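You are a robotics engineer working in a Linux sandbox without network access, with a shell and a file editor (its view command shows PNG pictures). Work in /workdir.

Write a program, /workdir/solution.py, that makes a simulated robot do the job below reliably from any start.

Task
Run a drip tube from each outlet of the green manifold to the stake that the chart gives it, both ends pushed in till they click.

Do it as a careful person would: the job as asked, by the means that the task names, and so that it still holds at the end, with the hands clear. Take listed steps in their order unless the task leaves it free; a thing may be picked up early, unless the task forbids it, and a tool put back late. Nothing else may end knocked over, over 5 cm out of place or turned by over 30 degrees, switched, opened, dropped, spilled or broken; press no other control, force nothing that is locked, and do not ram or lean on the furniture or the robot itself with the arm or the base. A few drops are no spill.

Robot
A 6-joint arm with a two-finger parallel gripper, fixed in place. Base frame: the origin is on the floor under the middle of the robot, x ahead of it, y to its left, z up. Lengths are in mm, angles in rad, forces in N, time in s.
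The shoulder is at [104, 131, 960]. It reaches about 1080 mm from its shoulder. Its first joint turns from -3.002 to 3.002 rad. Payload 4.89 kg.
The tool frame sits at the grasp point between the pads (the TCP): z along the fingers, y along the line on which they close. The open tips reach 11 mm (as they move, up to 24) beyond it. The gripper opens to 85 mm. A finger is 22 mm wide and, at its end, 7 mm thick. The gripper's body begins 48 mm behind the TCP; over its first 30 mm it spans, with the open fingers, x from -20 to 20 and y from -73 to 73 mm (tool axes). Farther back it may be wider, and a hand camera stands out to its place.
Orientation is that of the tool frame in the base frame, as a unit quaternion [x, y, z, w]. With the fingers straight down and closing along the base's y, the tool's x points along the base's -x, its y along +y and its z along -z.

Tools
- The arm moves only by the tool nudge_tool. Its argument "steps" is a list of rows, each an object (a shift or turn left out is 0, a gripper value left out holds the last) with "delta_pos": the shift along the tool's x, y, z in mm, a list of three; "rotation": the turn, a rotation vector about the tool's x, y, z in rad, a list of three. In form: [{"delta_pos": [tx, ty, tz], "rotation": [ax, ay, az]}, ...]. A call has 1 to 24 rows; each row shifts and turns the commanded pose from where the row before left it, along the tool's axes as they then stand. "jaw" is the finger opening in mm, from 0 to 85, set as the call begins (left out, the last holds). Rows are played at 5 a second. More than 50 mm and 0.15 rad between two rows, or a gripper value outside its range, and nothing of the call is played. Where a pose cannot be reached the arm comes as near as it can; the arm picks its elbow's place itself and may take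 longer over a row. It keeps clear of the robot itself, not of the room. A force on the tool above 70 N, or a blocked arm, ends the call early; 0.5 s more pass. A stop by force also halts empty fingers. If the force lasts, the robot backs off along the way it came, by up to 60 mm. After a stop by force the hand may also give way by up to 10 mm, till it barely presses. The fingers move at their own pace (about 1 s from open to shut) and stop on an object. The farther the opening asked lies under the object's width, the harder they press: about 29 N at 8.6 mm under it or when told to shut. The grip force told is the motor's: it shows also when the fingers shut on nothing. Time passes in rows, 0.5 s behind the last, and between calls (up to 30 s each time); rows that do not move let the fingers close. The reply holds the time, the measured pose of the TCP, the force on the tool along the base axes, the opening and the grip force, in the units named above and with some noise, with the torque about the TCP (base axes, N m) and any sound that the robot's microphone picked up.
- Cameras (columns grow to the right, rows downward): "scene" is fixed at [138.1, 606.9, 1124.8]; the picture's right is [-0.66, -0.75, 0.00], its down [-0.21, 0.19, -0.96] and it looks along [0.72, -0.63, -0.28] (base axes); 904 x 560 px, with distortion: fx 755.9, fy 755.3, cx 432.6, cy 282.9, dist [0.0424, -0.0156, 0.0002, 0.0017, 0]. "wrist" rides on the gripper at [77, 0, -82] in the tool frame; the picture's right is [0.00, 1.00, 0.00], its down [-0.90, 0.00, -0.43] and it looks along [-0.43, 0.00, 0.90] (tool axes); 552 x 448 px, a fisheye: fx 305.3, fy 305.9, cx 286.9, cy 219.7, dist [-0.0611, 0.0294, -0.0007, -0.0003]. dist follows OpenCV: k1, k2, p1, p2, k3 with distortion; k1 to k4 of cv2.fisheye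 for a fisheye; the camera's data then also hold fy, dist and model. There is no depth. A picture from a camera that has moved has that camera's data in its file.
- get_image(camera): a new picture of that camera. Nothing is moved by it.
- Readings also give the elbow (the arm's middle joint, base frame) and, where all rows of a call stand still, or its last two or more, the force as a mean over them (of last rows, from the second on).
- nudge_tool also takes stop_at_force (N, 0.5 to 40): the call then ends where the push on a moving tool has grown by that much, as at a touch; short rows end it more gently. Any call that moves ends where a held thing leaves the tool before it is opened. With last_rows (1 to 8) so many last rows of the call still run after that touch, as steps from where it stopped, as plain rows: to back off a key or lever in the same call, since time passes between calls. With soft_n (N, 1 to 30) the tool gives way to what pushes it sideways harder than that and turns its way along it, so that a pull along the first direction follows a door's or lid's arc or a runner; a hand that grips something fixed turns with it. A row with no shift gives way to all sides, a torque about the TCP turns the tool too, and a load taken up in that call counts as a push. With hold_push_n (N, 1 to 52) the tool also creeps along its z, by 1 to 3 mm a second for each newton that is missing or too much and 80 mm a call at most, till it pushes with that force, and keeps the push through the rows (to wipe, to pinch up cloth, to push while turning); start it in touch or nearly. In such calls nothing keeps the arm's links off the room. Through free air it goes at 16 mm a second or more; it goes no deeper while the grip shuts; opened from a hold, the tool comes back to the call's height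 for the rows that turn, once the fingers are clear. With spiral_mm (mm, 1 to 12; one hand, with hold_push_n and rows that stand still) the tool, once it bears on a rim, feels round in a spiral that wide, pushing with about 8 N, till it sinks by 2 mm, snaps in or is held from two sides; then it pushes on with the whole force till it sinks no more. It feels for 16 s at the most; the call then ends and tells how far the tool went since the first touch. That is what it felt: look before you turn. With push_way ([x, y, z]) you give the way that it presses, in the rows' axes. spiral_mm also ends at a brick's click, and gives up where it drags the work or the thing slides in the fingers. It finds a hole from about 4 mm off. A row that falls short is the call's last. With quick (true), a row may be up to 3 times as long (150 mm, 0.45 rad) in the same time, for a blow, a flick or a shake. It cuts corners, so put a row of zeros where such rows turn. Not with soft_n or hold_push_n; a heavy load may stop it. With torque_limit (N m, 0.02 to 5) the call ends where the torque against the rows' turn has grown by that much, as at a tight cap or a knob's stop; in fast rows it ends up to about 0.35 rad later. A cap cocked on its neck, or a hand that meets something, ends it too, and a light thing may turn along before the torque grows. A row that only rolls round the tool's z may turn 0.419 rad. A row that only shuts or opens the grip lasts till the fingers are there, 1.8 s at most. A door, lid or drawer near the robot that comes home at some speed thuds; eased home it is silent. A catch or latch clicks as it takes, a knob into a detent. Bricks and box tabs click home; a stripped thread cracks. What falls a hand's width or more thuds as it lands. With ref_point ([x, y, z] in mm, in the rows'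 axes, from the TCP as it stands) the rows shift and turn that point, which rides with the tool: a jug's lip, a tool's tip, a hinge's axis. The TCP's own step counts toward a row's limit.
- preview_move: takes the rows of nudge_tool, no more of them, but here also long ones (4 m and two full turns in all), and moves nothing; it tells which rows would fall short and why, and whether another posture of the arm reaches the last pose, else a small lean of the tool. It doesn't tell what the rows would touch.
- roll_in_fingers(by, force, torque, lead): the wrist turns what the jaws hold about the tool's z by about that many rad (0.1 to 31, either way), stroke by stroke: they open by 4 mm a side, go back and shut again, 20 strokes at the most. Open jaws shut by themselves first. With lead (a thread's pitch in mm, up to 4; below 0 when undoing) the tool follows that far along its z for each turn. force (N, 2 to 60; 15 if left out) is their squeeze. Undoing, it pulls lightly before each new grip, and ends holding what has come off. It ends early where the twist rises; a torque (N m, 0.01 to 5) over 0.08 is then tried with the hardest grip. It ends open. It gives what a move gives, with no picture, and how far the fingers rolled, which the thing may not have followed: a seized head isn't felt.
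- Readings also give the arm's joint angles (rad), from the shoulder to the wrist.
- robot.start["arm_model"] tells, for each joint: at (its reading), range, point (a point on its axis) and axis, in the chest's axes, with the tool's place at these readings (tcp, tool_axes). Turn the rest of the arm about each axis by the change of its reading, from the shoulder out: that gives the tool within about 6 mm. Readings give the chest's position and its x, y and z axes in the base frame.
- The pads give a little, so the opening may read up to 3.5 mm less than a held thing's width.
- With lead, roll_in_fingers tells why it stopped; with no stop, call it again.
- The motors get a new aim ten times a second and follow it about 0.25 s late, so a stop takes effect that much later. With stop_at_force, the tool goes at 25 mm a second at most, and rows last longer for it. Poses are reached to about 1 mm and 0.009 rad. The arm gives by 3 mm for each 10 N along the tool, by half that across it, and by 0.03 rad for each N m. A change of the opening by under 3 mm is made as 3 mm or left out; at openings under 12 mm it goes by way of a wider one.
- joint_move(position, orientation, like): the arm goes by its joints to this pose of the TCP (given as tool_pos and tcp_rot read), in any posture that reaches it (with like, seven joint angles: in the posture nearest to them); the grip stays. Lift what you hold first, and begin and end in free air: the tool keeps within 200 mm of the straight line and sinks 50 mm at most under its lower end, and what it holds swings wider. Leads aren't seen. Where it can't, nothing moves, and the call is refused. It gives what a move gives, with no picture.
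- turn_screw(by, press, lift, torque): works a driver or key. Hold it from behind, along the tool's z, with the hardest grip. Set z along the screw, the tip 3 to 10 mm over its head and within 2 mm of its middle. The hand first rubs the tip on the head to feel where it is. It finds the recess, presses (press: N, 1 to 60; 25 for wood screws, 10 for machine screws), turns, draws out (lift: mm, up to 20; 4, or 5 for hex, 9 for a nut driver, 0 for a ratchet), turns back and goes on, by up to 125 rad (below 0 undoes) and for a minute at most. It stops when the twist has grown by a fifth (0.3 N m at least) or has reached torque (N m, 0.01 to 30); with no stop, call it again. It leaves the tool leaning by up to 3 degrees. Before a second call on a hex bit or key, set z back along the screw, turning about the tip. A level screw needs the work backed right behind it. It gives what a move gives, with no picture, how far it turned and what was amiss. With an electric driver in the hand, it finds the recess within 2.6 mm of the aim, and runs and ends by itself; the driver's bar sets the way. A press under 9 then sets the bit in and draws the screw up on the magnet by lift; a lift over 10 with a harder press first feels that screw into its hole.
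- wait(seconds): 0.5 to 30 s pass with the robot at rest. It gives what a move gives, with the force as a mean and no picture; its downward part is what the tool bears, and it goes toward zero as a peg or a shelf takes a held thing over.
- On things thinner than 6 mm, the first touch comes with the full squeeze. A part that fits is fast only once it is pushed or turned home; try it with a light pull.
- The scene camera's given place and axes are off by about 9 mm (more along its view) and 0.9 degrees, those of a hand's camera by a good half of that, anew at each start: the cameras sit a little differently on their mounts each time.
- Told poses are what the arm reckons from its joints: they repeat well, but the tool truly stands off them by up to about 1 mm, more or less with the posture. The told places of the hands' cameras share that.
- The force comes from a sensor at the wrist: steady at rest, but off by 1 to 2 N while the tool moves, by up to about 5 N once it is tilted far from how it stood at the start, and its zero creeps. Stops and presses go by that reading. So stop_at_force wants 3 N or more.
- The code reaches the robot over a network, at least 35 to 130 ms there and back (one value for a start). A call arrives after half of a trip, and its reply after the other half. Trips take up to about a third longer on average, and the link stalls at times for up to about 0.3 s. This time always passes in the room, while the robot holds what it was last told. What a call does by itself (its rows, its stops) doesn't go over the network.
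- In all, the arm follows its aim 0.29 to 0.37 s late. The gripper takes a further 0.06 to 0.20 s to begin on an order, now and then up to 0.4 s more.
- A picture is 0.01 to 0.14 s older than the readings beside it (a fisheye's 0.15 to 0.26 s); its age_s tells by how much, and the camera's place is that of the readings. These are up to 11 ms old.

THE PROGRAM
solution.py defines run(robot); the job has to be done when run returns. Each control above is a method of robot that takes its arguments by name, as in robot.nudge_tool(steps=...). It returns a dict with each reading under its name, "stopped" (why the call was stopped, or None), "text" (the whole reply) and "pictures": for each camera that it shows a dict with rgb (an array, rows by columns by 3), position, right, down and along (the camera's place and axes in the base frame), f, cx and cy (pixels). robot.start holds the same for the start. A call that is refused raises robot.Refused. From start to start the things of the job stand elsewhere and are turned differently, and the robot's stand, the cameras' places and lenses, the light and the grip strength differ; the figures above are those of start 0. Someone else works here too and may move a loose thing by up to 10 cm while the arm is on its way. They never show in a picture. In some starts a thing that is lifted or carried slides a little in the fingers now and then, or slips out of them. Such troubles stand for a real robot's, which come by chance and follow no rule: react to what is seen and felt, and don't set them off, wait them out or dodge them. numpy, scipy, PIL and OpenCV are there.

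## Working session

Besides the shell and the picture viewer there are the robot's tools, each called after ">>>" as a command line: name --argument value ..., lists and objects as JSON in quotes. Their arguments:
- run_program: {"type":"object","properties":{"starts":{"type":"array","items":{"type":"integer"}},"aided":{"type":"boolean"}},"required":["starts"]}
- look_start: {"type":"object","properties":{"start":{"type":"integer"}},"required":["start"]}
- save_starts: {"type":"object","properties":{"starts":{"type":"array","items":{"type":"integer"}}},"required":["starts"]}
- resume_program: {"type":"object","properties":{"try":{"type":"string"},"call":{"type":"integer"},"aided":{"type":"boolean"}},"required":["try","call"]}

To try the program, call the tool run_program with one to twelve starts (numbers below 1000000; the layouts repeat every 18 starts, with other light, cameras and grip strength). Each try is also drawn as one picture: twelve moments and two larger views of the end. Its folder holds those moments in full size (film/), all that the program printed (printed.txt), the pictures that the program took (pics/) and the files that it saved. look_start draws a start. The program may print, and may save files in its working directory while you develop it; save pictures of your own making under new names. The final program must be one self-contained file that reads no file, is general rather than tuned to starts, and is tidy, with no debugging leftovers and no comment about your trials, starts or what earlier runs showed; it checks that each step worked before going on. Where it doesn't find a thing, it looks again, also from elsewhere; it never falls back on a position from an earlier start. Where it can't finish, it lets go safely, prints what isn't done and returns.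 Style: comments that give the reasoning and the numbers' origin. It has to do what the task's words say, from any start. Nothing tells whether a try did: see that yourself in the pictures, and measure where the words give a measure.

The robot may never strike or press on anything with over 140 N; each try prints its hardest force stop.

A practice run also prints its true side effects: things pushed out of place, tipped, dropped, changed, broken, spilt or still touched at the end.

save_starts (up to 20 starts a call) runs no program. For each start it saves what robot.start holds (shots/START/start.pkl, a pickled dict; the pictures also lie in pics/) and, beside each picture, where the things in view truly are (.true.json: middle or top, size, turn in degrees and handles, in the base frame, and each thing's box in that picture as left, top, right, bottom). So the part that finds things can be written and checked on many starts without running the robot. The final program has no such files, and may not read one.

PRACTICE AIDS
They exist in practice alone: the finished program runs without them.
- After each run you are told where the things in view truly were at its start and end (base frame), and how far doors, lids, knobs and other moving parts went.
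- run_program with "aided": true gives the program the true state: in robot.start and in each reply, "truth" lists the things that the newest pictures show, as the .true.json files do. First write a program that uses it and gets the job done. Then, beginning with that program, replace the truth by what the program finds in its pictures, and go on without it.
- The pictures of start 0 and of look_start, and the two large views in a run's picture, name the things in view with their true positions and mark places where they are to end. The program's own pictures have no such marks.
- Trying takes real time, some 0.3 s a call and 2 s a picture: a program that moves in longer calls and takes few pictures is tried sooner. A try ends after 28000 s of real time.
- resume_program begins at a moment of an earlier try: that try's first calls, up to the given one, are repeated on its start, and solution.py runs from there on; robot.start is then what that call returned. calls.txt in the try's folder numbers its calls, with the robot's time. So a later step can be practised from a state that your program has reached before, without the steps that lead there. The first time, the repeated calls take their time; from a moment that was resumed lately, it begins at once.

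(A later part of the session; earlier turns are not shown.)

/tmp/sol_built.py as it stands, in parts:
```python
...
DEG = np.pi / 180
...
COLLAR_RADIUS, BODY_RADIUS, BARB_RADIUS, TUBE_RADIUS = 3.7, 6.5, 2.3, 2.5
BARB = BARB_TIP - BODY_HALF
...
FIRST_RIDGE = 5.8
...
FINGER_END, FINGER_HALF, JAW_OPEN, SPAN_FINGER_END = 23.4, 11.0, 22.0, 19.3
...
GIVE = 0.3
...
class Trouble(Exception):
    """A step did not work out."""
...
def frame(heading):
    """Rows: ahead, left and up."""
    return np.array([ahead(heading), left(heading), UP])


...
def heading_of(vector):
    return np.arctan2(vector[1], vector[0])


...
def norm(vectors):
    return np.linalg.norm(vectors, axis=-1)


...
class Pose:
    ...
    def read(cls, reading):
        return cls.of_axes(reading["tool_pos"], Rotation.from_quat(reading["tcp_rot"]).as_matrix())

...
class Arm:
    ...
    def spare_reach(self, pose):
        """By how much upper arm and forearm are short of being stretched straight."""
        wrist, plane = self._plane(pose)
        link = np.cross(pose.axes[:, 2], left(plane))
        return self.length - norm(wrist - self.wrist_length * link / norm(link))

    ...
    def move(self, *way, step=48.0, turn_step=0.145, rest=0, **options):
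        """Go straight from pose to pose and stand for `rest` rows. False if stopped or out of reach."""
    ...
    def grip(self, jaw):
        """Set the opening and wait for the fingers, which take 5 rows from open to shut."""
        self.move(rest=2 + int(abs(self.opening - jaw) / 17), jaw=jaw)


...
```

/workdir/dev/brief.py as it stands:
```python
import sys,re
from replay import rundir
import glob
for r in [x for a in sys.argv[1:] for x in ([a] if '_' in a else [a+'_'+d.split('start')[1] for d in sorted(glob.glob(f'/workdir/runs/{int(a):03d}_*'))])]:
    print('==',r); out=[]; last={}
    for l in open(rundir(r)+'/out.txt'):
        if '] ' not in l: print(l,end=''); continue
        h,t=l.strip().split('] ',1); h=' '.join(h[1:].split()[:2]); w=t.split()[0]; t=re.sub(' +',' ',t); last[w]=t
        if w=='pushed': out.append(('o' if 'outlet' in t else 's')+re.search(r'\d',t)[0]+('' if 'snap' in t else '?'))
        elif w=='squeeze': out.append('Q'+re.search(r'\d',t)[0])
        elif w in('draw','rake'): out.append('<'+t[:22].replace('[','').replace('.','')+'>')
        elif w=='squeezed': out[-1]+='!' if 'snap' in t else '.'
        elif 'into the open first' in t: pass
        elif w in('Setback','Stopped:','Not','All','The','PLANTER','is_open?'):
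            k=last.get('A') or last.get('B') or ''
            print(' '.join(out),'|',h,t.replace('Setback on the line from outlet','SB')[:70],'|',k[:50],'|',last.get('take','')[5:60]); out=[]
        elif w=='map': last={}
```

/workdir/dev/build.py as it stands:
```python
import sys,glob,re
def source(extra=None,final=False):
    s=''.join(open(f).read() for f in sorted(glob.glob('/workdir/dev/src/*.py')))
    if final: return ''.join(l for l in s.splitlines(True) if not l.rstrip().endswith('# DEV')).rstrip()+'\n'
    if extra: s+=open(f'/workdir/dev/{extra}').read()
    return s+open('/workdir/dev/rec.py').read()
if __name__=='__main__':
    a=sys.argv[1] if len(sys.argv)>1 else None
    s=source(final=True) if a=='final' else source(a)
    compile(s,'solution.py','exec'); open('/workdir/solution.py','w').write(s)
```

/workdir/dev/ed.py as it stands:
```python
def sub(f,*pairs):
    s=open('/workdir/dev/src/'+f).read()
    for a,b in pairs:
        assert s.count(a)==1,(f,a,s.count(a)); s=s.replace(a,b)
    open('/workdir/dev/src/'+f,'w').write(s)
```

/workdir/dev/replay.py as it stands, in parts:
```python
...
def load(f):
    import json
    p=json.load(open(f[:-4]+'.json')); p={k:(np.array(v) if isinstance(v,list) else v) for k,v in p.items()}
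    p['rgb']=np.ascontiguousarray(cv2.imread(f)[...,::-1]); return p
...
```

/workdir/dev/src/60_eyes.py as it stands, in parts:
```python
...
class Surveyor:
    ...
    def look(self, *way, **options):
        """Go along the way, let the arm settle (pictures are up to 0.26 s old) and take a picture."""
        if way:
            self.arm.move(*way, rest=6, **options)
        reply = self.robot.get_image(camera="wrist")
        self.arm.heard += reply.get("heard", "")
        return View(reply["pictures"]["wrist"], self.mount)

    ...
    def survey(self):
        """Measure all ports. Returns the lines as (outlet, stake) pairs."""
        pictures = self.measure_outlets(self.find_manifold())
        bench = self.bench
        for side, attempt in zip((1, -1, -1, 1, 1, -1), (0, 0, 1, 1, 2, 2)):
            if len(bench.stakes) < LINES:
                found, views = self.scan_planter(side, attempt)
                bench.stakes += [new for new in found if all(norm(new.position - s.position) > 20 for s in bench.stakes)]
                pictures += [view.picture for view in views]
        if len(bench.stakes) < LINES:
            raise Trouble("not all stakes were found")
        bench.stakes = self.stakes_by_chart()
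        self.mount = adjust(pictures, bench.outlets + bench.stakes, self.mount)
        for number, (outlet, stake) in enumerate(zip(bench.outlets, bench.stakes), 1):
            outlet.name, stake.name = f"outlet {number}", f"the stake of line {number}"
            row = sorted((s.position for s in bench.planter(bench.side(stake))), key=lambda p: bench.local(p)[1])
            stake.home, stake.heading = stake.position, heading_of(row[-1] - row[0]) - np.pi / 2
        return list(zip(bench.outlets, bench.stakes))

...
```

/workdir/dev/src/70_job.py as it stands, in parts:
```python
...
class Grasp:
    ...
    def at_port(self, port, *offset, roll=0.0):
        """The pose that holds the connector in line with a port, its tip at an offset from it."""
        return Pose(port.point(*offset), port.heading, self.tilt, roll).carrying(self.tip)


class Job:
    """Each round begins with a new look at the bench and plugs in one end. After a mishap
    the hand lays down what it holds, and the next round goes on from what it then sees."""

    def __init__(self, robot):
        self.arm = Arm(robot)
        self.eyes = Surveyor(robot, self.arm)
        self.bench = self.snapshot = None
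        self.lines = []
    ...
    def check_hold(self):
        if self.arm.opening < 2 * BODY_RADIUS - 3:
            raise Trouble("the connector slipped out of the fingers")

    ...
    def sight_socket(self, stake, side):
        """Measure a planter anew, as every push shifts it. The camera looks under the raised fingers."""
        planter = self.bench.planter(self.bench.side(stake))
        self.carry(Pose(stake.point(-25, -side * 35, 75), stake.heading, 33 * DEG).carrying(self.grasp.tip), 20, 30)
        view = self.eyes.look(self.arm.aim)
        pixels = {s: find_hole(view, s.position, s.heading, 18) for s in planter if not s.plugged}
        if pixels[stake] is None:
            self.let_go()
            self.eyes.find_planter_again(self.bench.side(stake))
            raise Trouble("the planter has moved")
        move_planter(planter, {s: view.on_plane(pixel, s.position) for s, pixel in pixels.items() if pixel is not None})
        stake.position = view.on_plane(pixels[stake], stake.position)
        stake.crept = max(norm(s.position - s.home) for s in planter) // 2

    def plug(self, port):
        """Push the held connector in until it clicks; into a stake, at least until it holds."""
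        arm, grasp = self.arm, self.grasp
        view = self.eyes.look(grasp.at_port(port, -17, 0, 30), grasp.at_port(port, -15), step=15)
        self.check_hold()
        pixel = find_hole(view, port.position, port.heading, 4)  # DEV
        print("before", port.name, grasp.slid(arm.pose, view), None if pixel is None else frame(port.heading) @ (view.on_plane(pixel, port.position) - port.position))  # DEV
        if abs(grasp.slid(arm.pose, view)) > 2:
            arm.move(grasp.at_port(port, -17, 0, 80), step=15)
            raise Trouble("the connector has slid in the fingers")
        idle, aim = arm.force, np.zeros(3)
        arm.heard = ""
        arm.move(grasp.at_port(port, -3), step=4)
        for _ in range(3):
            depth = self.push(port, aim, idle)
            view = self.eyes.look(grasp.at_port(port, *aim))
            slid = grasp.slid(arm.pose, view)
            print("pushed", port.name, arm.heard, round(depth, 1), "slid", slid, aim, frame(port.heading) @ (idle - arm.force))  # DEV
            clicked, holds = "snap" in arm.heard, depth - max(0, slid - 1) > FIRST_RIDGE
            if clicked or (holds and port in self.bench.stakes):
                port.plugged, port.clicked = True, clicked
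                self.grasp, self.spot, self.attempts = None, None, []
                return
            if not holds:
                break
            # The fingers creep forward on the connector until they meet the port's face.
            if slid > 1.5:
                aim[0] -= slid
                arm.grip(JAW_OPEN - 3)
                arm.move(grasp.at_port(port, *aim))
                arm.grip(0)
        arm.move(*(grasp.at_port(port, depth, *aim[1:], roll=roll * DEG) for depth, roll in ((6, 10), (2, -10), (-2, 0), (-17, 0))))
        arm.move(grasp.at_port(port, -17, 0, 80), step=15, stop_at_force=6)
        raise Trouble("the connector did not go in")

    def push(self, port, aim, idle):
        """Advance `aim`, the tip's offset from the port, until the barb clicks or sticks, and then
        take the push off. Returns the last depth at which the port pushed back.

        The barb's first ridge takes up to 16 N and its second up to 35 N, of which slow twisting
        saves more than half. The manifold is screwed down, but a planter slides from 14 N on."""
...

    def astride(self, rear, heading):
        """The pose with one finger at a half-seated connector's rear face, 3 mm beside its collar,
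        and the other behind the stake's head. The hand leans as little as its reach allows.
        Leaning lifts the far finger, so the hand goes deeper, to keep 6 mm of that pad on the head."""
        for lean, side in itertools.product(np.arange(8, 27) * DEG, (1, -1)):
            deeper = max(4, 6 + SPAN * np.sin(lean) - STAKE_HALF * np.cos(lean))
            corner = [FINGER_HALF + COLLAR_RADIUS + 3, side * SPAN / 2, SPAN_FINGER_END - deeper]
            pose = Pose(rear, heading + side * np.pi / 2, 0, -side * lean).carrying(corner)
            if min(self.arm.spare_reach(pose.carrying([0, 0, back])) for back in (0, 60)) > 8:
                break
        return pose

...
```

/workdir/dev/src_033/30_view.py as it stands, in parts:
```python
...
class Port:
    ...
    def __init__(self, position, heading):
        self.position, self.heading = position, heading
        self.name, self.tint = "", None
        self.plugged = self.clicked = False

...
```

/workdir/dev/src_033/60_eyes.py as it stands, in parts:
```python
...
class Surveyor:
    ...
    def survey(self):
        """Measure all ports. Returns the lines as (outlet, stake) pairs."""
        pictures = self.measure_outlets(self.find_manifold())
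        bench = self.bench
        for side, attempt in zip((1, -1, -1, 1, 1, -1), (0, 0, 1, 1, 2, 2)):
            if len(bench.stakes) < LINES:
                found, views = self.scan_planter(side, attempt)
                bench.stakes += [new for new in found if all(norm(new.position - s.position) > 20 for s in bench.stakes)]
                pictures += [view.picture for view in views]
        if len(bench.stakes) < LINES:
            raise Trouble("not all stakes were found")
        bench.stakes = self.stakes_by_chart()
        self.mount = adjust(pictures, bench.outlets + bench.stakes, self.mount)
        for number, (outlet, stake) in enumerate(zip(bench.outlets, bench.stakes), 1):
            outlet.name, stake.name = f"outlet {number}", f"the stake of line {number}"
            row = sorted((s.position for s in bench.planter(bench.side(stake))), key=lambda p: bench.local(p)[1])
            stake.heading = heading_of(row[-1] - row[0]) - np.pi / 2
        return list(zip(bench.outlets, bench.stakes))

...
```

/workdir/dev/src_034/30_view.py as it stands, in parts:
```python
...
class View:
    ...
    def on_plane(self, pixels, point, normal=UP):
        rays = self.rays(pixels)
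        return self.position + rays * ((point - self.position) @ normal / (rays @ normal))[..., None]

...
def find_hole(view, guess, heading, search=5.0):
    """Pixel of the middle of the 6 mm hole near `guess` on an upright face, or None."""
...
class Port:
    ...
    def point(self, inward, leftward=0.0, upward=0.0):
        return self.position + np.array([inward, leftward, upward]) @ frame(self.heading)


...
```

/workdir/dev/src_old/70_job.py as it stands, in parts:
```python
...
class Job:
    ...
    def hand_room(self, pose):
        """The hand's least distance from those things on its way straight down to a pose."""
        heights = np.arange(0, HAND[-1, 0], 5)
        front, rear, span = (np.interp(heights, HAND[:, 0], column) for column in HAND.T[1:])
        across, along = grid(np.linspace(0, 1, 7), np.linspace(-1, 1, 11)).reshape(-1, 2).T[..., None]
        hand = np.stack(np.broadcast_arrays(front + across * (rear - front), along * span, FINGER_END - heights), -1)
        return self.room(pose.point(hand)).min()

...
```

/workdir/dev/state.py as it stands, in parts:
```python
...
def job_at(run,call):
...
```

```bash
cd /workdir; for d in runs/036* runs/037*; do echo $d; grep -E '\] X [0-9]' $d/out.txt | sed 's/^.*\] X//' | cut -c1-300; done
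```

```text
runs/036_start11
 5 twist 0.4:0.5 0.4:0.5 1.7:1.9 2.5:3.1 3.0:2.6 3.4:4.5 t3.8:5.0 t5.0:0.1 t5.5:0.2 t5.9:-0.0 t6.3:3.0 t6.9:3.8 t7.3:4.7 t7.4:5.6 t7.8:5.9 t8.1:7.9 t10.2:3.1 slid 0.0
 5 slow 10.2:5.9 10.6:6.9! 11.6:6.9 12.1:7.0 12.2:13.3 12.6:13.9 12.9:13.9 13.5:14.9 15.1:14.4 slid 0.0
 2 twist -0.0:0.6 0.7:0.1 2.1:1.4 2.9:1.4 3.0:2.7 3.5:3.8 t5.5:-0.3 t5.9:0.3 t6.5:1.3 t6.9:3.7 t7.4:3.1 t7.7:5.7 t7.9:5.0 t8.2:5.2 t10.0:2.9 slid 0.25
 2 slow 10.0:6.1 10.5:6.5 11.9:6.7! 12.6:7.2 12.5:10.7 12.6:15.5 13.0:16.7 13.5:15.9 14.6:16.5 slid 0.0
 2 fast 17.2:16.3 22.5:4.8 24.5:4.7 slid 0.0
 2 slow 24.8:5.6 26.2:5.8 27.3:5.9 28.2:5.8 slid 0.0
 2 down 28.2:5.9/-0 29.8:5.7/-0 29.8:5.7/-0 30.3:5.8/-2 31.3:5.7/-2 31.8:5.6/-3 33.2:5.0/-2 slid 0.0
runs/036_start19
 5 twist 0.1:0.4 0.1:0.5 1.4:0.4 2.4:1.3 2.8:2.4 3.9:3.6 t4.9:3.8 t5.4:4.2 t6.3:0.2 t6.5:0.7 t7.0:0.4 t7.4:0.7 t8.0:4.0 t8.4:4.1 t8.8:6.4 slid 0.5
 5 slow 8.8:8.5 8.8:10.2 9.3:12.0 12.1:7.1! 13.3:7.3 13.4:11.2 13.4:11.2 13.4:14.3 14.2:15.8 slid 0.25
 2 twist -0.5:0.4 0.8:0.2 1.6:0.3 2.5:1.1 3.0:2.3 3.8:3.8 t4.9:4.0 t5.6:0.1 t5.8:0.2 t6.4:0.9 t7.2:0.6 t7.5:3.8 t7.8:3.2 t8.5:5.4 slid 0.75
 2 slow 8.5:8.0 8.7:12.0 9.0:13.2 11.5:6.7! 12.7:6.8 13.2:8.2 13.2:11.2 13.1:15.9 14.0:15.6 slid 0.75
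 2 fast 16.2:16.2 17.7:16.2 23.5:6.8 slid 0.5
 2 slow 23.5:4.7 24.5:7.2 25.2:6.8 27.1:5.7 slid 1.0
 2 down 27.2:7.4/0 27.2:7.3/0 28.6:8.5/-1 28.7:8.1/-1 29.9:8.4/-3 30.3:9.0/-4 31.5:9.2/-4 slid 0.5
runs/036_start2
 5 twist 0.2:-0.3 1.2:-0.1 1.2:-0.3 2.3:1.8 2.8:2.4 3.7:3.2 4.3:4.5 t5.4:0.4 t6.0:-0.1 t6.5:0.5 t7.4:0.7 t7.9:4.6 t8.1:5.0 t9.0:6.0 slid -0.5
 5 slow 9.1:7.5 10.0:7.1 10.0:6.7 11.9:6.9! 12.6:7.9 13.1:9.6 13.2:10.3 14.9:10.1 15.9:10.1 slid -0.25
 2 twist 0.2:0.6 1.5:0.3 1.3:0.6 2.3:1.1 3.1:2.8 3.4:3.3 4.5:4.9 t5.8:0.3 t6.3:0.3 t6.8:0.1 t7.5:4.0 t8.2:4.7 t8.5:4.4 slid 0.5
 2 slow 8.5:7.3 9.1:9.7 9.5:9.9 10.2:10.0 11.6:9.6 12.8:9.7 13.7:9.5! 14.8:9.3 15.4:11.0 slid 0.5
 2 fast 19.8:5.5 21.3:4.2 23.8:4.5 slid 0.5
 2 slow 24.3:5.0 25.3:4.8 25.7:4.5 27.2:4.6 slid 0.25
 2 down 28.2:4.7/-0 28.5:5.0/-0 29.1:5.2/-2 29.5:5.1/-2 30.8:5.2/-4 31.0:5.7/-4 31.9:5.9/-4 slid 0.25
runs/036_start20
 5 twist -0.7:0.4 0.2:-0.0 1.4:-0.2 2.4:-0.3 3.5:0.1 4.3:0.8 5.0:1.6 5.4:2.3 6.4:3.2 7.7:2.8 t8.6:-0.0 slid -0.25
 5 slow 8.7:2.9 9.4:5.2 10.3:5.6 11.4:5.9 12.3:5.7 13.4:5.9 14.6:5.2 15.1:4.8 16.3:5.1 slid -0.5
 2 twist -0.1:0.5 1.1:0.7 2.0:0.3 2.8:0.8 3.5:2.4 4.5:1.6 5.0:3.0 5.4:3.4 6.9:1.0 7.1:3.0 t8.3:-0.0 t8.9:3.7 slid 0.5
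 2 slow 8.9:3.6 9.8:5.3 12.2:1.1 12.8:1.5 13.7:1.3 15.4:1.2 16.4:1.0 16.9:0.9 17.8:1.1 slid 0.75
 2 fast 19.7:1.1 22.2:1.4 24.0:1.8 slid 0.5
 2 slow 24.7:1.7 25.5:1.6 26.9:1.8 27.7:1.4 slid 0.75
 2 down 28.7:0.4/0 29.5:0.1/-2 30.1:2.4/-5 30.1:2.4/-5 30.9:2.4/-5 32.3:2.9/-7 32.3:2.9/-7 slid 0.75
runs/037_start19
 2 first -0.2:0.5 0.9:0.4 2.2:0.6 2.2:0.7 3.1:2.5 t3.7:1.4 t4.5:1.5 t5.1:4.1 t6.2:0.3 t6.9:0.7 t7.4:4.3 t7.8:4.4 slid -0.75 88.0
 2 second y7.6:5.0 y7.5:4.6 y7.8:6.3 y7.9:6.0 y8.2:6.1 y8.4:8.1 y8.7:7.8 y9.1:10.0 y9.2:8.3 y9.7:10.4 slid -0.25 88.8
 5 first -0.2:0.6 0.8:0.5 2.1:0.5 2.5:1.1 3.2:3.1 y3.6:2.4 y4.3:1.4 y4.8:2.5 y6.0:0.4 y6.4:0.2 y7.1:2.8 y7.5:4.7 y7.8:4.5 slid 0.25 88.6
 5 second y8.0:5.0 y8.1:6.1 y8.0:3.7 y8.6:6.3 y8.8:6.4 y9.1:8.9 y9.3:9.1 y9.4:8.9 y9.4:8.8 y9.7:10.2 slid 0.0 89.1
 5 slow 9.7:11.1 10.3:13.3 13.9:6.5! 14.3:9.0 14.3:11.1 14.4:14.3 15.0:16.3 15.7:16.4 16.8:16.0 slid 0.5 87.8
runs/037_start20
 2 first -0.1:0.3 0.8:0.4 1.8:0.2 2.6:1.0 3.3:1.6 3.9:2.4 4.4:3.2 t5.9:0.2 t6.5:-0.2 t7.4:-0.0 t8.0:-0.1 slid 0.25 20.5
 2 second y8.0:3.2 y8.8:3.4 y9.6:4.0 y10.6:3.8 y11.3:3.8 y12.2:2.5 y12.8:4.1 slid 1.5 20.4
 5 first -0.1:-0.2 0.7:0.1 1.8:0.3 2.6:0.6 3.6:0.7 4.6:1.3 5.1:1.9 y5.7:0.3 y7.0:0.3 y7.4:0.8 y8.0:1.0 slid 0.75 20.7
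 5 second y8.5:2.1 y9.6:1.6 y10.1:0.8 y11.2:0.6 y11.8:0.6 y12.7:0.2 slid 2.75 20.9
 5 slow 12.7:3.1 13.0:5.4 13.6:5.3 14.5:5.4! 15.4:5.3 16.5:5.0 slid 2.75 20.9
runs/037_start47
 2 first -0.1:0.1 0.9:0.3 1.5:1.5 1.8:3.1 t2.5:3.1 t2.6:4.3 t2.7:2.2 t3.4:3.7 t3.9:4.0 t5.1:-0.3 t5.6:0.3 y6.1:3.1 y6.7:4.8 y7.0:6.1 y7.4:6.6 y7.8:8.3 slid 0.0 75.2
 2 second y7.6:6.7 y7.6:6.9 y7.5:5.7 y7.7:6.0 y8.0:9.1 y7.9:7.1 y8.0:7.5 y8.3:9.0 y8.8:10.5 y8.9:10.5 slid 0.25 74.4
 5 first 0.2:0.7 0.6:2.5 0.6:5.1 y1.1:3.3 y1.0:2.8 y2.0:4.3 y2.1:4.3 y2.3:4.4 y2.6:4.4 y3.1:4.2 y3.6:4.3 y5.5:0.6 y5.6:1.5 y6.4:4.1 y6.6:4.9 y6.8:4.2 y7.1:6.5 y7.5:7.3 y7.7:6.2 slid -0.5 74.2
 5 second y7.6:8.0 y7.3:7.1 y7.2:6.3 y7.4:7.2 y7.5:7.1 y7.6:7.5 y7.9:6.4 y8.6:8.7 y9.0:9.4 y9.3:11.2 slid -0.5 74.7
 5 slow 9.4:11.0 11.8:6.8! 13.0:6.9 13.1:10.7 13.1:10.6 13.4:14.4 13.9:15.4 14.7:15.5 16.1:16.2 slid -0.5 74.6
runs/037_start50
 2 first -0.2:-0.0 0.7:0.2 1.6:0.5 2.9:1.8 3.3:2.4 3.9:3.1 t5.1:-0.3 t5.6:-0.6 t6.2:0.3 t7.1:0.5 t7.9:4.0 slid 0.5 96.1
 2 second y7.5:4.2 y7.8:3.3 y8.3:5.9 y8.3:4.7 y8.9:6.0 y10.7:-0.4 y11.8:1.0! y12.4:-0.1 y13.1:0.4 slid 1.0 96.0
 5 first 0.4:0.1 0.4:0.1 2.0:2.0 2.3:2.5 y3.0:2.2 y3.4:2.3 y4.6:-1.0 y5.1:-0.8 y5.9:1.4 y6.4:2.4 y6.7:3.2 y7.4:5.0 y7.6:4.3 slid 0.0 95.4
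 5 second y7.9:4.6 y8.1:6.3 y8.0:4.9 y8.6:5.4 y9.1:5.4 y10.8:1.5 y11.7:2.4 y12.9:1.2! slid 0.5 95.5
 5 slow 13.0:5.0 13.6:6.3 13.7:7.9 14.3:8.7 15.9:7.3 16.6:7.1 slid 0.5 95.4
```

```bash
cd /workdir; grep -l 'PLANTER MOVED' runs/*/out.txt; grep -c 'planter has moved' runs/*/out.txt | grep -v ':0'; echo; grep -h -c 'no longer where' runs/03*/out.txt | tr '\n' ' '; echo; grep -h 'squeeze the' runs/03[3-5]*/out.txt | wc -l; grep -h 'Setback' runs/03[3-5]*/out.txt | sed 's/.*: //' | sort | uniq -c; cat runs/035_start25/printed.txt | head; cd dev; cat ld.py t_fake.py
```

```text
runs/017_start11/out.txt
runs/017_start2/out.txt
runs/033_start0/out.txt
runs/017_start0/out.txt:1
runs/017_start11/out.txt:3

0 0 0 0 2 0 0 0 0 0 0 0 0 0 0 0 0 0 0 0 0 0 0 0 0 0 0 0 0 0 0 
31
      4 no loose tube is in sight.
      7 the connector did not go in.
      4 the connector has slid in the fingers.
     26 the connector has to be moved into the open first.
      2 the connector is no longer where it was seen.
      7 the connector sits badly in the fingers.
      1 the connector slipped out of the fingers.
      7 the fingers did not close on the connector alone.
      7 the fingers did not get hold of one thing alone.
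      1 the hand met something on its way down.
      1 the hand was stopped on its way down.
     11 the hand was stopped on its way.
     13 the tube is caught.
      2 the tube's loose end is not in sight.
      8 there is no room for the hand at the connector.
import sys,pickle,io
from replay import *
from state import job_at
m=module()
class U(pickle.Unpickler):
    def find_class(s,mod,n): return getattr(m,n) if mod=='sol' else super().find_class(mod,n)
def state(run,call): return U(io.BytesIO(job_at(run,call))).load()
# drive the handling code against a trivial kinematic stand-in, to catch slips of the pen
from snap import *
class Fake:
    def __init__(s,j): s.j=j; s.p=j.arm.aim.position.copy(); s.A=j.arm.aim.axes.copy(); s.o=22; s.w=12.8
    def nudge_tool(s,steps,jaw=None,**k):
        assert 0<len(steps)<=24
        for r in steps:
            assert m.norm(r['delta_pos'])<=50 and m.norm(r.get('rotation',[0]))<=.15,r
            s.p=s.p+s.A@r['delta_pos']; s.A=s.A@m.Rotation.from_rotvec(r.get('rotation',[0,0,0])).as_matrix()
        if jaw is not None: s.o=max(jaw,s.w)
        q=m.Pose.of_axes(s.p,s.A); print('   ',len(steps),s.j.bench.local(q.point([0,0,23.4])).round(),round(m.wrap(q.heading-s.j.bench.heading)/m.DEG),round(q.tilt/m.DEG),round(q.roll/m.DEG),jaw,k.get('stop_at_force'),round(s.j.bench.hand_room(q,s.o)))
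        return dict(tool_pos=s.p,tcp_rot=m.Rotation.from_matrix(s.A).as_quat(),opening=s.o,stopped=None,text="",contact_force=[0,0,0])
for run,call,w in (('33_13',45,12.8),('33_0',492,4.2)):
  for c,p,j in jobs(run,lambda k,c,j:c==call):
    f=j.arm.robot=Fake(j); f.w=w; j.eyes.look=lambda *a,**k:j.snapshot.views[0]
    con,far,r=j.choose_tube(); j.spot=j.open_spot(con.position,j.snapshot.course(con)[-1].position,r); j.draw_out(con,1); j.let_go()
    if run=='33_13': f.w=0; j.rake(far); j.let_go()
```

```bash
cd /workdir/dev; python3 brief.py 35 | cut -c1-200
```

```text
== 35_19
o4 s4? o1 s1 o2 s2? o3 s3? | c463 p107 is_open? the stake of line 3 |  | 
 | c463 p107 The tube has come out of the stake of line 3. |  | 
s3? | c521 p119 is_open? the stake of line 3 |  | 
 | c521 p119 The tube has come out of the stake of line 3. |  | 
s3? | c588 p131 is_open? the stake of line 3 |  | 
 | c588 p131 The tube has come out of the stake of line 3. |  | 
s3? | c662 p137 SB 3: the connector did not go in. | B (array([-165., -319., 6.]), -76) [ 9.79 159.82 3 | True 12.8 [0.22 0. 0.91] tilt 4 roll 0 collar -19.5
s3? | c748 p154 is_open? the stake of line 3 |  | 
 | c748 p154 The tube has come out of the stake of line 3. |  | 
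s3? | c815 p166 is_open? the stake of line 3 |  | 
 | c815 p166 The tube has come out of the stake of line 3. |  | 
s3? | c872 p178 is_open? the stake of line 3 |  | 
 | c872 p178 The tube has come out of the stake of line 3. |  | 
s3? o5 s5 | c1048 p210 Not done: no tube has clicked into the stake of line 4, the stake of l |  | 
== 35_20
o4 s4? o1 s1? o2 s2? <draw 0 0  -77 -220 > o3 s3? | c432 p109 SB 3: the connector did not go in. | B (array([-194., -308., 6.]), -82) [ 2.97 17.36 22 | True 12.8 [-1.3 0. 1.2] tilt 4 roll 0 collar -19
s3? o5 s5? o6 s6? | c664 p162 SB 6: the connector did not go in. | B (array([-205., -408., 6.]), -83) [2.54] | False 12.8 [-1.41 0. 0.44] tilt 4 roll 0 collar -19.75
s6? | c709 p173 SB 6: the connector did not go in. | B (array([-161., -420., 6.]), -79) [ 2.23 1144.34  | True 12.8 [-0.88 -0. 1.2 ] tilt 4 roll 0 collar -20.0
s6? | c755 p184 SB 6: the connector did not go in. | B (array([-220., -420., 6.]), -90) [2.5] | True 12.8 [-0.7 0. 1.19] tilt 4 roll 0 collar -19.75
s6? | c801 p195 SB 6: the connector did not go in. | B (array([-175., -420., 6.]), -83) [2.66] | True 12.8 [-0.22 -0. 1.13] tilt 4 roll 0 collar -19.5
 | c819 p201 is_open? the stake of line 3 |  | 
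s6? | c849 p207 SB 6: the connector did not go in. | B (array([-220., -420., 6.]), -90) [ 2.44 6762.89] | True 12.8 [0.21 0. 1.18] tilt 4 roll 0 collar -19.75
 | c867 p213 is_open? the stake of line 3 |  | 
<draw 9 35 -178 -386> | c896 p222 is_open? the stake of line 3 |  | 
<draw 9 35 -219 -385> | c925 p231 is_open? the stake of line 3 |  | 
Q4..! | c957 p242 is_open? the stake of line 3 |  | 
<draw 15 51 -178 -370> | c986 p251 is_open? the stake of line 3 |  | 
<draw 17 51 -218 -368> | c1015 p260 is_open? the stake of line 3 |  | 
<draw 19 67 -178 -354> | c1044 p269 is_open? the stake of line 3 |  | 
<draw 21 67 -220 -353> | c1073 p278 is_open? the stake of line 3 |  | 
<draw 22 83 -178 -339> | c1102 p287 is_open? the stake of line 3 |  | 
<draw 21 83 -217 -337> | c1131 p296 is_open? the stake of line 3 |  | 
<draw 25 99 -179 -324> | c1160 p305 is_open? the stake of line 3 |  | 
 | c1160 p305 Not done: no tube has clicked into the stake of line 1, the stake of l |  | 
== 35_24
o4 s4 o1 s1? o2 s2? <draw 0 0  -44 -143 > <draw 31 123 -51 201> o3 s3? | c493 p125 SB 5: the fingers did not get hold of one thing alone. | A [-83. 148. 6.] [-131. -288. 6.] 33 0 wait 1 [1,  | True 0.
 | c524 p133 SB 5: the hand was stopped on its way. | A [-130. -285. 6.] [-81. 153. 6.] 13 0 wait 0 [0,  | False 12.9 [ 0.39 -0. -1.7 ] tilt 4 roll 0 collar -20.5
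 | c558 p141 SB 5: the hand was stopped on its way. | A [-164. -327. 11.] [-259. -253. 6.] -116 0 wait 2 | False 12.9 [ 0.05 -0. -1.19] tilt 4 roll 0 collar -21.2
 | c592 p149 SB 5: the hand was stopped on its way. | A [-124. -364. 12.] [-261. -266. 6.] -118 0 wait 2 | False 12.9 [-0.4 -0. -1.56] tilt 14 roll 0 collar -22.7
 | c626 p157 SB 5: the hand was stopped on its way. | A [-167. -359. 11.] [-267. -304. 11.] -117 0 wait  | False 12.9 [ 0.21 -0. -2.05] tilt 4 roll 0 collar -22.0
 | c660 p165 SB 5: the hand was stopped on its way. | A [-201. -367. 11.] [-261. -327. 11.] -114 0 wait  | False 12.9 [ 0.79 0. -1.94] tilt 4 roll 0 collar -21.0
 | c682 p172 SB 5: the hand was stopped on its way down. | A [-148. -402. 11.] [-276. -271. 6.] -118 0 wait 2 | 
Q1! | c737 p188 SB 5: the hand was stopped on its way. | A [-260. 218. 6.] [-245. -205. 6.] 76 0 wait 2 [2, | True 12.9 [0.69 0. 0.99] tilt 4 roll 0 collar -19.5
 | c773 p196 SB 5: the hand was stopped on its way. | A [-232. 280. 6.] [-226. -177. 6.] -127 0 wait 2 [ | True 12.9 [-0.32 0. 0.95] tilt 4 roll 0 collar -18.5
 | c809 p204 SB 5: the hand was stopped on its way. | A [-191. 281. 6.] [-220. -175. 6.] -131 0 wait 2 [ | True 12.9 [-0.31 -0. 0.85] tilt 4 roll 0 collar -18.75
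 | c845 p212 SB 5: the hand was stopped on its way. | A [-230. -178. 6.] [-231. 279. 6.] 73 0 wait 2 [2, | True 12.9 [ 1. -0. 0.84] tilt 4 roll 0 collar -18.5
 | c880 p220 SB 5: the hand was stopped on its way. | A [-224. -320. 6.] [-141. -184. 6.] 72 0 wait 2 [2 | True 12.9 [-0. 0. 0.78] tilt 4 roll 0 collar -19.5
 | c914 p228 SB 5: the hand was stopped on its way. | A [-271. -321. 6.] [-117. -323. 6.] 86 0 wait 2 [2 | True 12.9 [0.31 0. 0.71] tilt 4 roll 0 collar -20.0
 | c931 p233 Not done: no tube has clicked into the stake of line 2, the stake of l |  | 
== 35_25
o4 s4 o1 s1? o2 s2? o3 s3? o5 s5 <rake 10 -38 -76 2]> | c575 p140 SB 6: the connector has slid in the fingers. | A [ -84. -370. 6.] [-45. 82. 6.] 33 0 wait 1 [1] | True 12.8 [ 0.11 -0. 2.34] tilt 24 r
o6 s6? Q1! Q2! Q3! Q6! | c784 p198 All lines are run, and every end has clicked. |  | 
== 35_26
o4 s4? <draw 0 0 -27 249 6> o1 s1 o2 s2? o3 s3? o5 s5? o6 s6? Q4! Q2! Q3! Q5! Q6! | c761 p196 All lines are run, and every end has clicked. |  | 
== 35_29
o4 s4? o1 s1? o2 s2? o3 s3 o5 s5 o6 s6? Q4! Q1! Q2! Q6! | c724 p180 All lines are run, and every end has clicked. |  | 
== 35_32
o4 s4 o1 s1 o2 s2 <draw 0 0  -75 -199 > o3 s3 o5 s5 o6 s6 | c640 p156 All lines are run, and every end has clicked. |  | 
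== 35_33
o4 s4 o1 s1 o2 s2? o3 s3? o5 s5? o6 s6 Q2! Q3! Q5! | c693 p172 All lines are run, and every end has clicked. |  | 
```

```bash
cd /workdir/dev; cp -r src src_035; cat > /tmp/e1.py <<'EOF'
import sys; sys.path.insert(0,'/workdir/dev')
from ed import sub
s=open('/workdir/dev/src/70_job.py').read()
a=s.index("    def plug(self, port):"); b=s.index("    def astride(self")
new='''    def plug(self, port):
        """Push the held connector into an outlet until it clicks, or into a stake until it holds."""
        arm, grasp, is_stake = self.arm, self.grasp, port in self.bench.stakes
        view = self.eyes.look(grasp.at_port(port, -17, 0, 30), grasp.at_port(port, -15), step=15)
        self.check_hold()
        pixel = find_hole(view, port.position, port.heading, 4)  # DEV
        print("before", port.name, grasp.slid(arm.pose, view), None if pixel is None else frame(port.heading) @ (view.on_plane(pixel, port.position) - port.position))  # DEV
        if abs(grasp.slid(arm.pose, view)) > 2:
            arm.move(grasp.at_port(port, -17, 0, 80), step=15)
            raise Trouble("the connector has slid in the fingers")
        push, slid = Push(arm, self.bench, grasp, port), 0.0
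        arm.move(grasp.at_port(port, -3), step=4)
        for _ in range(3):
            if is_stake:
                push.past_first_ridge(slid)
            else:
                push.home()
            view = self.eyes.look(push.eased())
            slid = grasp.slid(arm.pose, view)
            print("  log", push.log, "#", round(push.rolls[0] / DEG), round(push.rolls[-1] / DEG)); push.log = []  # DEV
            print("pushed", port.name, arm.heard, round(push.depth, 1), "slid", slid, push.aim, frame(port.heading) @ (push.idle - arm.force))  # DEV
            holds = push.depth - max(0, slid - 0.5) > FIRST_RIDGE + 0.5
            if push.clicked or (holds and is_stake):
                port.plugged, port.clicked = True, push.clicked
                self.grasp, self.spot, self.attempts = None, None, []
                return
            if push.depth - slid < 2:
                break
            # In a hard push the fingers creep forward on the connector until they meet the port's face.
            if holds and slid > 1.5:
                push.aim[0] -= slid
                arm.grip(JAW_OPEN - 3)
                arm.move(push.pose())
                arm.grip(0)
        arm.move(*(grasp.at_port(port, depth, *push.aim[1:], roll=roll * DEG)
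                   for depth, roll in ((6, 10), (2, -10), (-2, 0), (-17, 0))))
        arm.move(grasp.at_port(port, -17, 0, 80), step=15, stop_at_force=6)
        raise Trouble("the connector did not go in")

'''
s=s[:a]+new+s[b:]
cls='''class Push:
    """Feeds a held connector into a port, a step at a time. `aim` is the commanded offset of its
    tip from the port; `depth` and `force` are as measured after the last step.

    The barb's first ridge takes up to 16 N and its second up to 35 N; going slowly and twisting to
    and fro saves two thirds. The manifold is screwed down, but a planter may slide from 5 N on."""

    def __init__(self, arm, bench, grasp, port):
        self.arm, self.grasp, self.port = arm, grasp, port
        self.idle, self.aim = arm.force, np.zeros(3)
        self.depth = self.force = 0.0
        twist = 20 if port in bench.stakes else 12
        self.rolls = [roll for roll in np.arange(-twist, twist + 1, 2) * DEG
                      if roll == 0 or (arm.spare_reach(grasp.at_port(port, 20, roll=roll)) > 3
                                       and bench.hand_room(grasp.at_port(port, 8, roll=roll)) > 3)]
        self.log = []  # DEV
        arm.heard = ""

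    @property
    def clicked(self):
        return "snap" in self.arm.heard

    def pose(self, roll=0.0):
        return self.grasp.at_port(self.port, *self.aim, roll=roll)

    def step(self, by, twisting=False, **options):
        arm, axes = self.arm, frame(self.port.heading)
        self.aim[0] += by
        way = (self.rolls[0], 0, self.rolls[-1], 0) if twisting else (0,)
        arm.move(*map(self.pose, way), turn_step=0.06, rest=3, **options)
        if arm.opening < 2 * BODY_RADIUS - 3:
            raise Trouble("the connector was pushed out of the fingers")
        self.depth = (arm.pose.point(self.grasp.tip) - self.port.position) @ axes[0]
        self.force, *across = axes @ (self.idle - arm.force)
        self.log.append((round(self.aim[0], 1), int(twisting), *(axes @ (arm.pose.point(self.grasp.tip) - self.port.position)).round(1), *(axes @ (self.idle - arm.force)).round(1)))  # DEV
        # The hand yields to the hole, which lines the barb up.
        self.aim[1:] -= np.clip(0.15 * np.array(across), -0.5, 0.5) * (self.force > 2 or self.depth > 3)

    def home(self):
        """Push until the barb clicks or sticks. On the rim, under 2 mm deep, it soon gives up."""
        twists, self.depth = 0, 0.0
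        while not self.clicked and twists < (24 if self.depth > 2 else 3) and self.depth < BARB + 8:
            twisting = self.force > 22
            longest = 0.7 if twisting else 1.0 if self.force > 18 else 2.0
            self.step(np.clip(GIVE * (36 - self.force), -0.5, longest), twisting)
            twists += twisting
        if self.clicked:
            # The click comes up to a millimetre before the shoulder meets the face.
            self.step(max(0, self.depth + 2.5 - self.aim[0]))

    def past_first_ridge(self, slid):
        """Twist the barb in with as little force as it takes. Past the first ridge the force
        drops to nothing, and 2 mm on it rises again at the second."""
        twists, passed = 0, False
        while self.force < 2.5 and self.depth - slid < 4.5:
            self.step(0.8, step=0.25)
        while not self.clicked and twists < (20 if self.depth > 2 else 5) and self.depth - slid < FIRST_RIDGE + 3:
            self.step(np.clip(GIVE * (3.5 + 0.5 * twists - self.force), -0.5, 0.7), True)
            twists += 1
            passed |= self.force < 1 and self.depth - slid > 4.5
            if passed and self.force > 3 and self.depth - slid > FIRST_RIDGE + 1:
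                break

    def eased(self):
        """The pose that takes the push off."""
        self.aim[0] -= GIVE * self.force
        self.force = 0.0
        return self.pose()


class Job:'''
s=s.replace("class Job:",cls,1)
open('/workdir/dev/src/70_job.py','w').write(s)
sub('70_job.py',("        stake.crept = max(norm(s.position - s.home) for s in planter) // 2\n",""))
sub('60_eyes.py',("stake.home, stake.heading = stake.position, heading_of(row[-1] - row[0]) - np.pi / 2","stake.heading = heading_of(row[-1] - row[0]) - np.pi / 2"))
EOF
python3 /tmp/e1.py; grep -n "home\|crept" src/*.py; grep -n "class Port" -A22 src/30_view.py; cat state.py | head -40; ls
```

```text
src/30_view.py:144:        self.name, self.tint, self.home, self.crept = "", None, position, 0
src/70_job.py:82:    def home(self):
src/70_job.py:478:                push.home()
src/70_job.py:514:        """Press a stiff connector home between the fingers, so that the planter bears no push."""
139:class Port:
140-    """An outlet or a stake's socket. A connector goes in along `heading`."""
141-
142-    def __init__(self, position, heading):
143-        self.position, self.heading = position, heading
144-        self.name, self.tint, self.home, self.crept = "", None, position, 0
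145-        self.plugged = self.clicked = False
146-
147-    def point(self, inward, leftward=0.0, upward=0.0):
148-        return self.position + np.array([inward, leftward, upward]) @ frame(self.heading)
149-
150-
151-def adjust(pictures, ports, mount):
152-    """Fit the hand camera's mount and the holes' places to all sightings. Returns the mount."""
153-    sightings = []
154-    for picture in pictures:
155-        view = View(picture, mount)
156-        pixels = {k: find_hole(view, p.position, p.heading, 7) for k, p in enumerate(ports) if faces(view, p)}
157-        seen = [k for k, pixel in pixels.items() if pixel is not None]
158-        if seen:
159-            sightings.append((picture, seen, np.array([pixels[k] for k in seen])))
160-    places = np.ravel([port.position for port in ports])
161-
# state.py RUN CALL exp.py : replay RUN's own program up to CALL, embed the job's state, build solution.py with exp.py
import sys,types,pickle,base64,zlib,io,contextlib,os,numpy as np
from replay import *
from build import source
def job_at(run,call):
    cache=f'/tmp/state_{run}_{call}.pkl'
    if os.path.exists(cache): return open(cache,'rb').read()
    m=types.ModuleType('sol'); sys.modules['sol']=m
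    exec(compile(open(rundir(run)+'/solution.py').read(),'old','exec'),m.__dict__)
    try:
        with contextlib.redirect_stdout(io.StringIO()): m.run(Replay(run,call))
    except End: pass
    j=m.robot_job[-1]
    d=dict(job={k:v for k,v in j.__dict__.items() if k not in('arm','eyes','snapshot')},aim=j.arm.aim,mount=j.eyes.mount)
    b=pickle.dumps(d); open(cache,'wb').write(b); return b
if __name__=='__main__':
    b=base64.b64encode(zlib.compress(job_at(sys.argv[1],int(sys.argv[2])))).decode()
    pre=f'''
def restore(robot):
    import pickle,base64,zlib,io
    class U(pickle.Unpickler):
        def find_class(s,m,n): return globals()[n] if m=='sol' else super().find_class(m,n)
    d=U(io.BytesIO(zlib.decompress(base64.b64decode("{b}")))).load()
    job=Job(robot); job.__dict__.update(d['job']); job.arm.aim=d['aim']; job.eyes.mount=d['mount']; job.eyes.bench=job.bench
    robot_job.append(job)
    return job
'''
    open('/workdir/dev/_exp.py','w').write(pre+open(sys.argv[3]).read())
    s=source('_exp.py'); compile(s,'s','exec'); open('/workdir/solution.py','w').write(s); print(len(s))
_exp.py
ba0.py
ba1.py
brief.py
build.py
calls.py
crop.py
data.py
ed.py
exp_anchor.py
exp_back.py
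exp_down.py
exp_fric.py
exp_hold.py
exp_lay.py
exp_plug.py
exp_probe.py
exp_rock.py
exp_slide.py
exp_sq.py
exp_sq2.py
exp_sq3.py
exp_survey.py
geo.py
ld.py
lib0.py
mm.py
mont.py
moved.py
plog.py
rec.py
replay.py
snap.py
src
src_017
src_033
src_034
src_035
src_old
state.py
t_chart.py
t_choose.py
t_collar.py
t_collar2.py
t_crowd.py
t_draw.py
t_edf.py
t_edge.py
t_fake.py
t_head.py
t_hem.py
t_land.py
t_map.py
t_pair.py
t_pairpic.py
t_prof.py
t_shift.py
t_sq.py
```

```bash
cd /workdir/dev; python3 - <<'EOF'
from ed import sub
sub('30_view.py',('self.name, self.tint, self.home, self.crept = "", None, position, 0','self.name, self.tint = "", None'))
EOF
ls ../runs | awk -F_start '{print $2%18, $1"_"$2}' | sort -n -s -k1,1 | awk '{a[$1]=a[$1]" "$2} END{for(k=0;k<18;k++) print k, a[k]}' | sed 's/ 00[0-9]_[0-9]*//g; s/ 01[0-9]_[0-9]*//g'; ls /tmp/state_* | head -80 | xargs -n1 basename | tr '\n' ' '; cat t_sq.py | head -30; ls ../shots
```

```text
0  033_0 034_0
1  035_19 036_19 037_19
2  035_20 036_2 036_20 037_20
3  034_21
4  027_4 033_4 034_4
5  033_5
6  035_24
7  035_25
8  035_26
9  034_9
10  034_28
11  020_11 021_11 022_11 023_11 024_11 025_11 026_11 028_11 029_11 030_11 031_11 032_11 035_29 036_11 037_47
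12  034_30
13  033_13 034_13
14  035_32 037_50
15  035_33
16 
17  034_35
state_17_0_108.pkl state_17_11_130.pkl state_17_11_221.pkl state_17_17_560.pkl state_17_4_106.pkl state_17_4_460.pkl state_17_7_680.pkl state_28_11_42.pkl state_33_0_45.pkl state_33_13_45.pkl state_33_4_45.pkl state_33_5_45.pkl state_34_0_45.pkl state_34_13_45.pkl state_34_21_45.pkl state_34_28_45.pkl state_34_30_45.pkl state_34_35_45.pkl state_34_4_45.pkl state_34_9_45.pkl state_35_20_45.pkl state_35_24_45.pkl from ld import *
import data,json
for S in (0,3,4,5,6,7,15):
    d=data.survey(S,m); outs=[m.Port(d.middle+m.left(d.heading)*36*(2.5-k),d.heading) for k in range(6)]
    b=m.Bench(outs); b.stakes=d.stakes; b.edge=-330
    for st in b.stakes:
        row=sorted((s.position for s in b.planter(b.side(st))),key=lambda p:b.local(p)[1]); st.heading=m.heading_of(row[-1]-row[0])-np.pi/2
    j=m.Job(Replay('17_7')); j.bench=b
    for st in (b.stakes[0],b.stakes[1],b.stakes[-1]):
        r=st.point(-27); p=j.astride(r,st.heading); line=m.SPAN*m.ahead(st.heading)+13*(m.UP-p.axes[:,0]/2)
        print(S,round(p.roll/m.DEG),[round(j.arm.spare_reach(p.turned(r,a*m.DEG*line/m.norm(line)))) for a in (-18,-9,0,9,18)],round(j.arm.spare_reach(p.carrying([0,0,30]).at_height(b.top+165))))
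0
1
10
11
12
13
14
15
16
17
2
3
4
5
6
7
8
9
```

```bash
cd /workdir/dev; ls ../shots/6 ../shots/6/pics; python3 - <<'EOF'
import json,glob
print(json.dumps(json.load(open(glob.glob('/workdir/shots/6/pics/*scene*.true.json')[0])))[:1500])
EOF
```

```text
../shots/6:
pics
start.pkl

../shots/6/pics:
000_scene.json
000_scene.png
000_scene.true.json
000_wrist.json
000_wrist.png
000_wrist.true.json
{"time_s": 0.0, "things": [{"name": "drip tube", "centre": [431.0, -356.0, 746.0], "corners": [[424.0, -562.0, 749.0], [380.0, -153.0, 749.0], [380.0, -153.0, 749.0], [424.0, -562.0, 749.0]], "top_z": 749.0, "box": [314, 341, 476, 495]}, {"name": "tube connector", "centre": [372.0, -136.0, 749.0], "size": [13.0, 13.0, 42.0], "yaw": -159.0, "tilt": 90, "foot_top_z": [742.0, 756.0], "box": [296, 332, 317, 345]}, {"name": "tube connector", "centre": [416.0, -580.0, 749.0], "size": [13.0, 13.0, 42.0], "yaw": -21.0, "tilt": 90, "foot_top_z": [742.0, 756.0], "box": [468, 494, 483, 527]}, {"name": "drip tube", "centre": [459.0, -359.0, 746.0], "corners": [[458.0, -147.0, 749.0], [458.0, -147.0, 749.0], [442.0, -569.0, 749.0], [442.0, -569.0, 749.0]], "top_z": 749.0, "box": [362, 329, 494, 496]}, {"name": "tube connector", "centre": [459.0, -128.0, 749.0], "size": [13.0, 13.0, 42.0], "yaw": 112.0, "tilt": 90, "foot_top_z": [743.0, 756.0], "box": [354, 319, 366, 332]}, {"name": "tube connector", "centre": [440.0, -588.0, 749.0], "size": [13.0, 13.0, 42.0], "yaw": 42.0, "tilt": 91, "foot_top_z": [742.0, 756.0], "box": [490, 494, 513, 524]}, {"name": "drip tube", "centre": [527.0, -434.0, 747.0], "corners": [[542.0, -225.0, 749.0], [542.0, -225.0, 749.0], [503.0, -630.0, 754.0], [503.0, -630.0, 754.0]], "top_z": 758.0, "box": [435, 339, 580, 513]}, {"name": "tube connector", "centre": [541.0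, -206.0, 749.0], "size": [13.0, 13.0, 42.0], "yaw": 6.0, "tilt": 90, "foot_top_z": [742.0, 756.0
```

```bash
cd /workdir/dev; python3 - <<'EOF'
import json,glob,collections
for S in range(18):
    T=[t for f in glob.glob(f'/workdir/shots/{S}/pics/*.true.json') for t in json.load(open(f))['things']]
    if S==0: print(collections.Counter(t['name'] for t in T))
    man=[t for t in T if 'manifold' in t['name']][0]
    st={tuple(t['centre']) for t in T if 'stake' in t['name']}
    print(S,man['centre'],man.get('yaw'),sorted(st,key=lambda c:c[1])[::len(st)-1] if len(st)>1 else st, len(st))
EOF
```

```text
Counter({'tube connector': 20, 'drip tube': 12})Traceback (most recent call last):
  File "<stdin>", line 5, in <module>
IndexError: list index out of range
```

```bash
cd /workdir/dev; cat data.py | head -40; ls -d ../runs/*start16 ../runs/*start34; nproc; cat > /tmp/mk.py <<'EOF'
import sys; sys.path.insert(0,'/workdir/dev')
from state import job_at
job_at(sys.argv[1],45)
EOF
time (echo 34_0 35_19 35_20 34_21 34_4 33_5 35_24 35_25 35_26 34_9 34_28 35_29 34_30 34_13 35_32 35_33 34_35 | xargs -n1 -P4 python3 /tmp/mk.py)
```

```text
import re,numpy as np,json,glob
from replay import *
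def nums(s): return np.array([float(x) for x in re.findall(r'-?\d+\.?\d*',s)])
def survey(S,m):
    d=f'/workdir/runs/{"007" if S in (0,1,2,3,5,8) else "008"}_start{S}'
    L=[l.split('] ',1)[1] for l in open(d+'/out.txt')]
    a=nums([l for l in L if l.startswith('adjust')][-1]); mount=np.r_[a[:3],a[3:6]*np.pi/180]
    i=[k for k,l in enumerate(L) if l.startswith('middle')][0]; a=nums(L[i]); mid=a[:3]; h=a[3]*np.pi/180
    F=np.array([m.ahead(h),m.left(h),m.UP])
    st=[m.Port(mid+nums(l)[:3]@F,h) for l in L[i+3:i+9]]
    views=[m.View(load(f),mount) for f in picfiles(d,'wrist')]
    scene=m.View(load(picfiles(d,'scene')[0]))
    return types.SimpleNamespace(dir=d,mount=mount,middle=mid,heading=h,F=F,stakes=st,views=views,tops=views[-3:],chart=views[-10],stakeviews=views[-9:-3],calib=views[-17:-10],scene=scene)
../runs/008_start16
2ls: cannot access '../runs/*start34': No such file or directory

real	1m7.095s
user	2m8.801s
sys	0m1.153s
```

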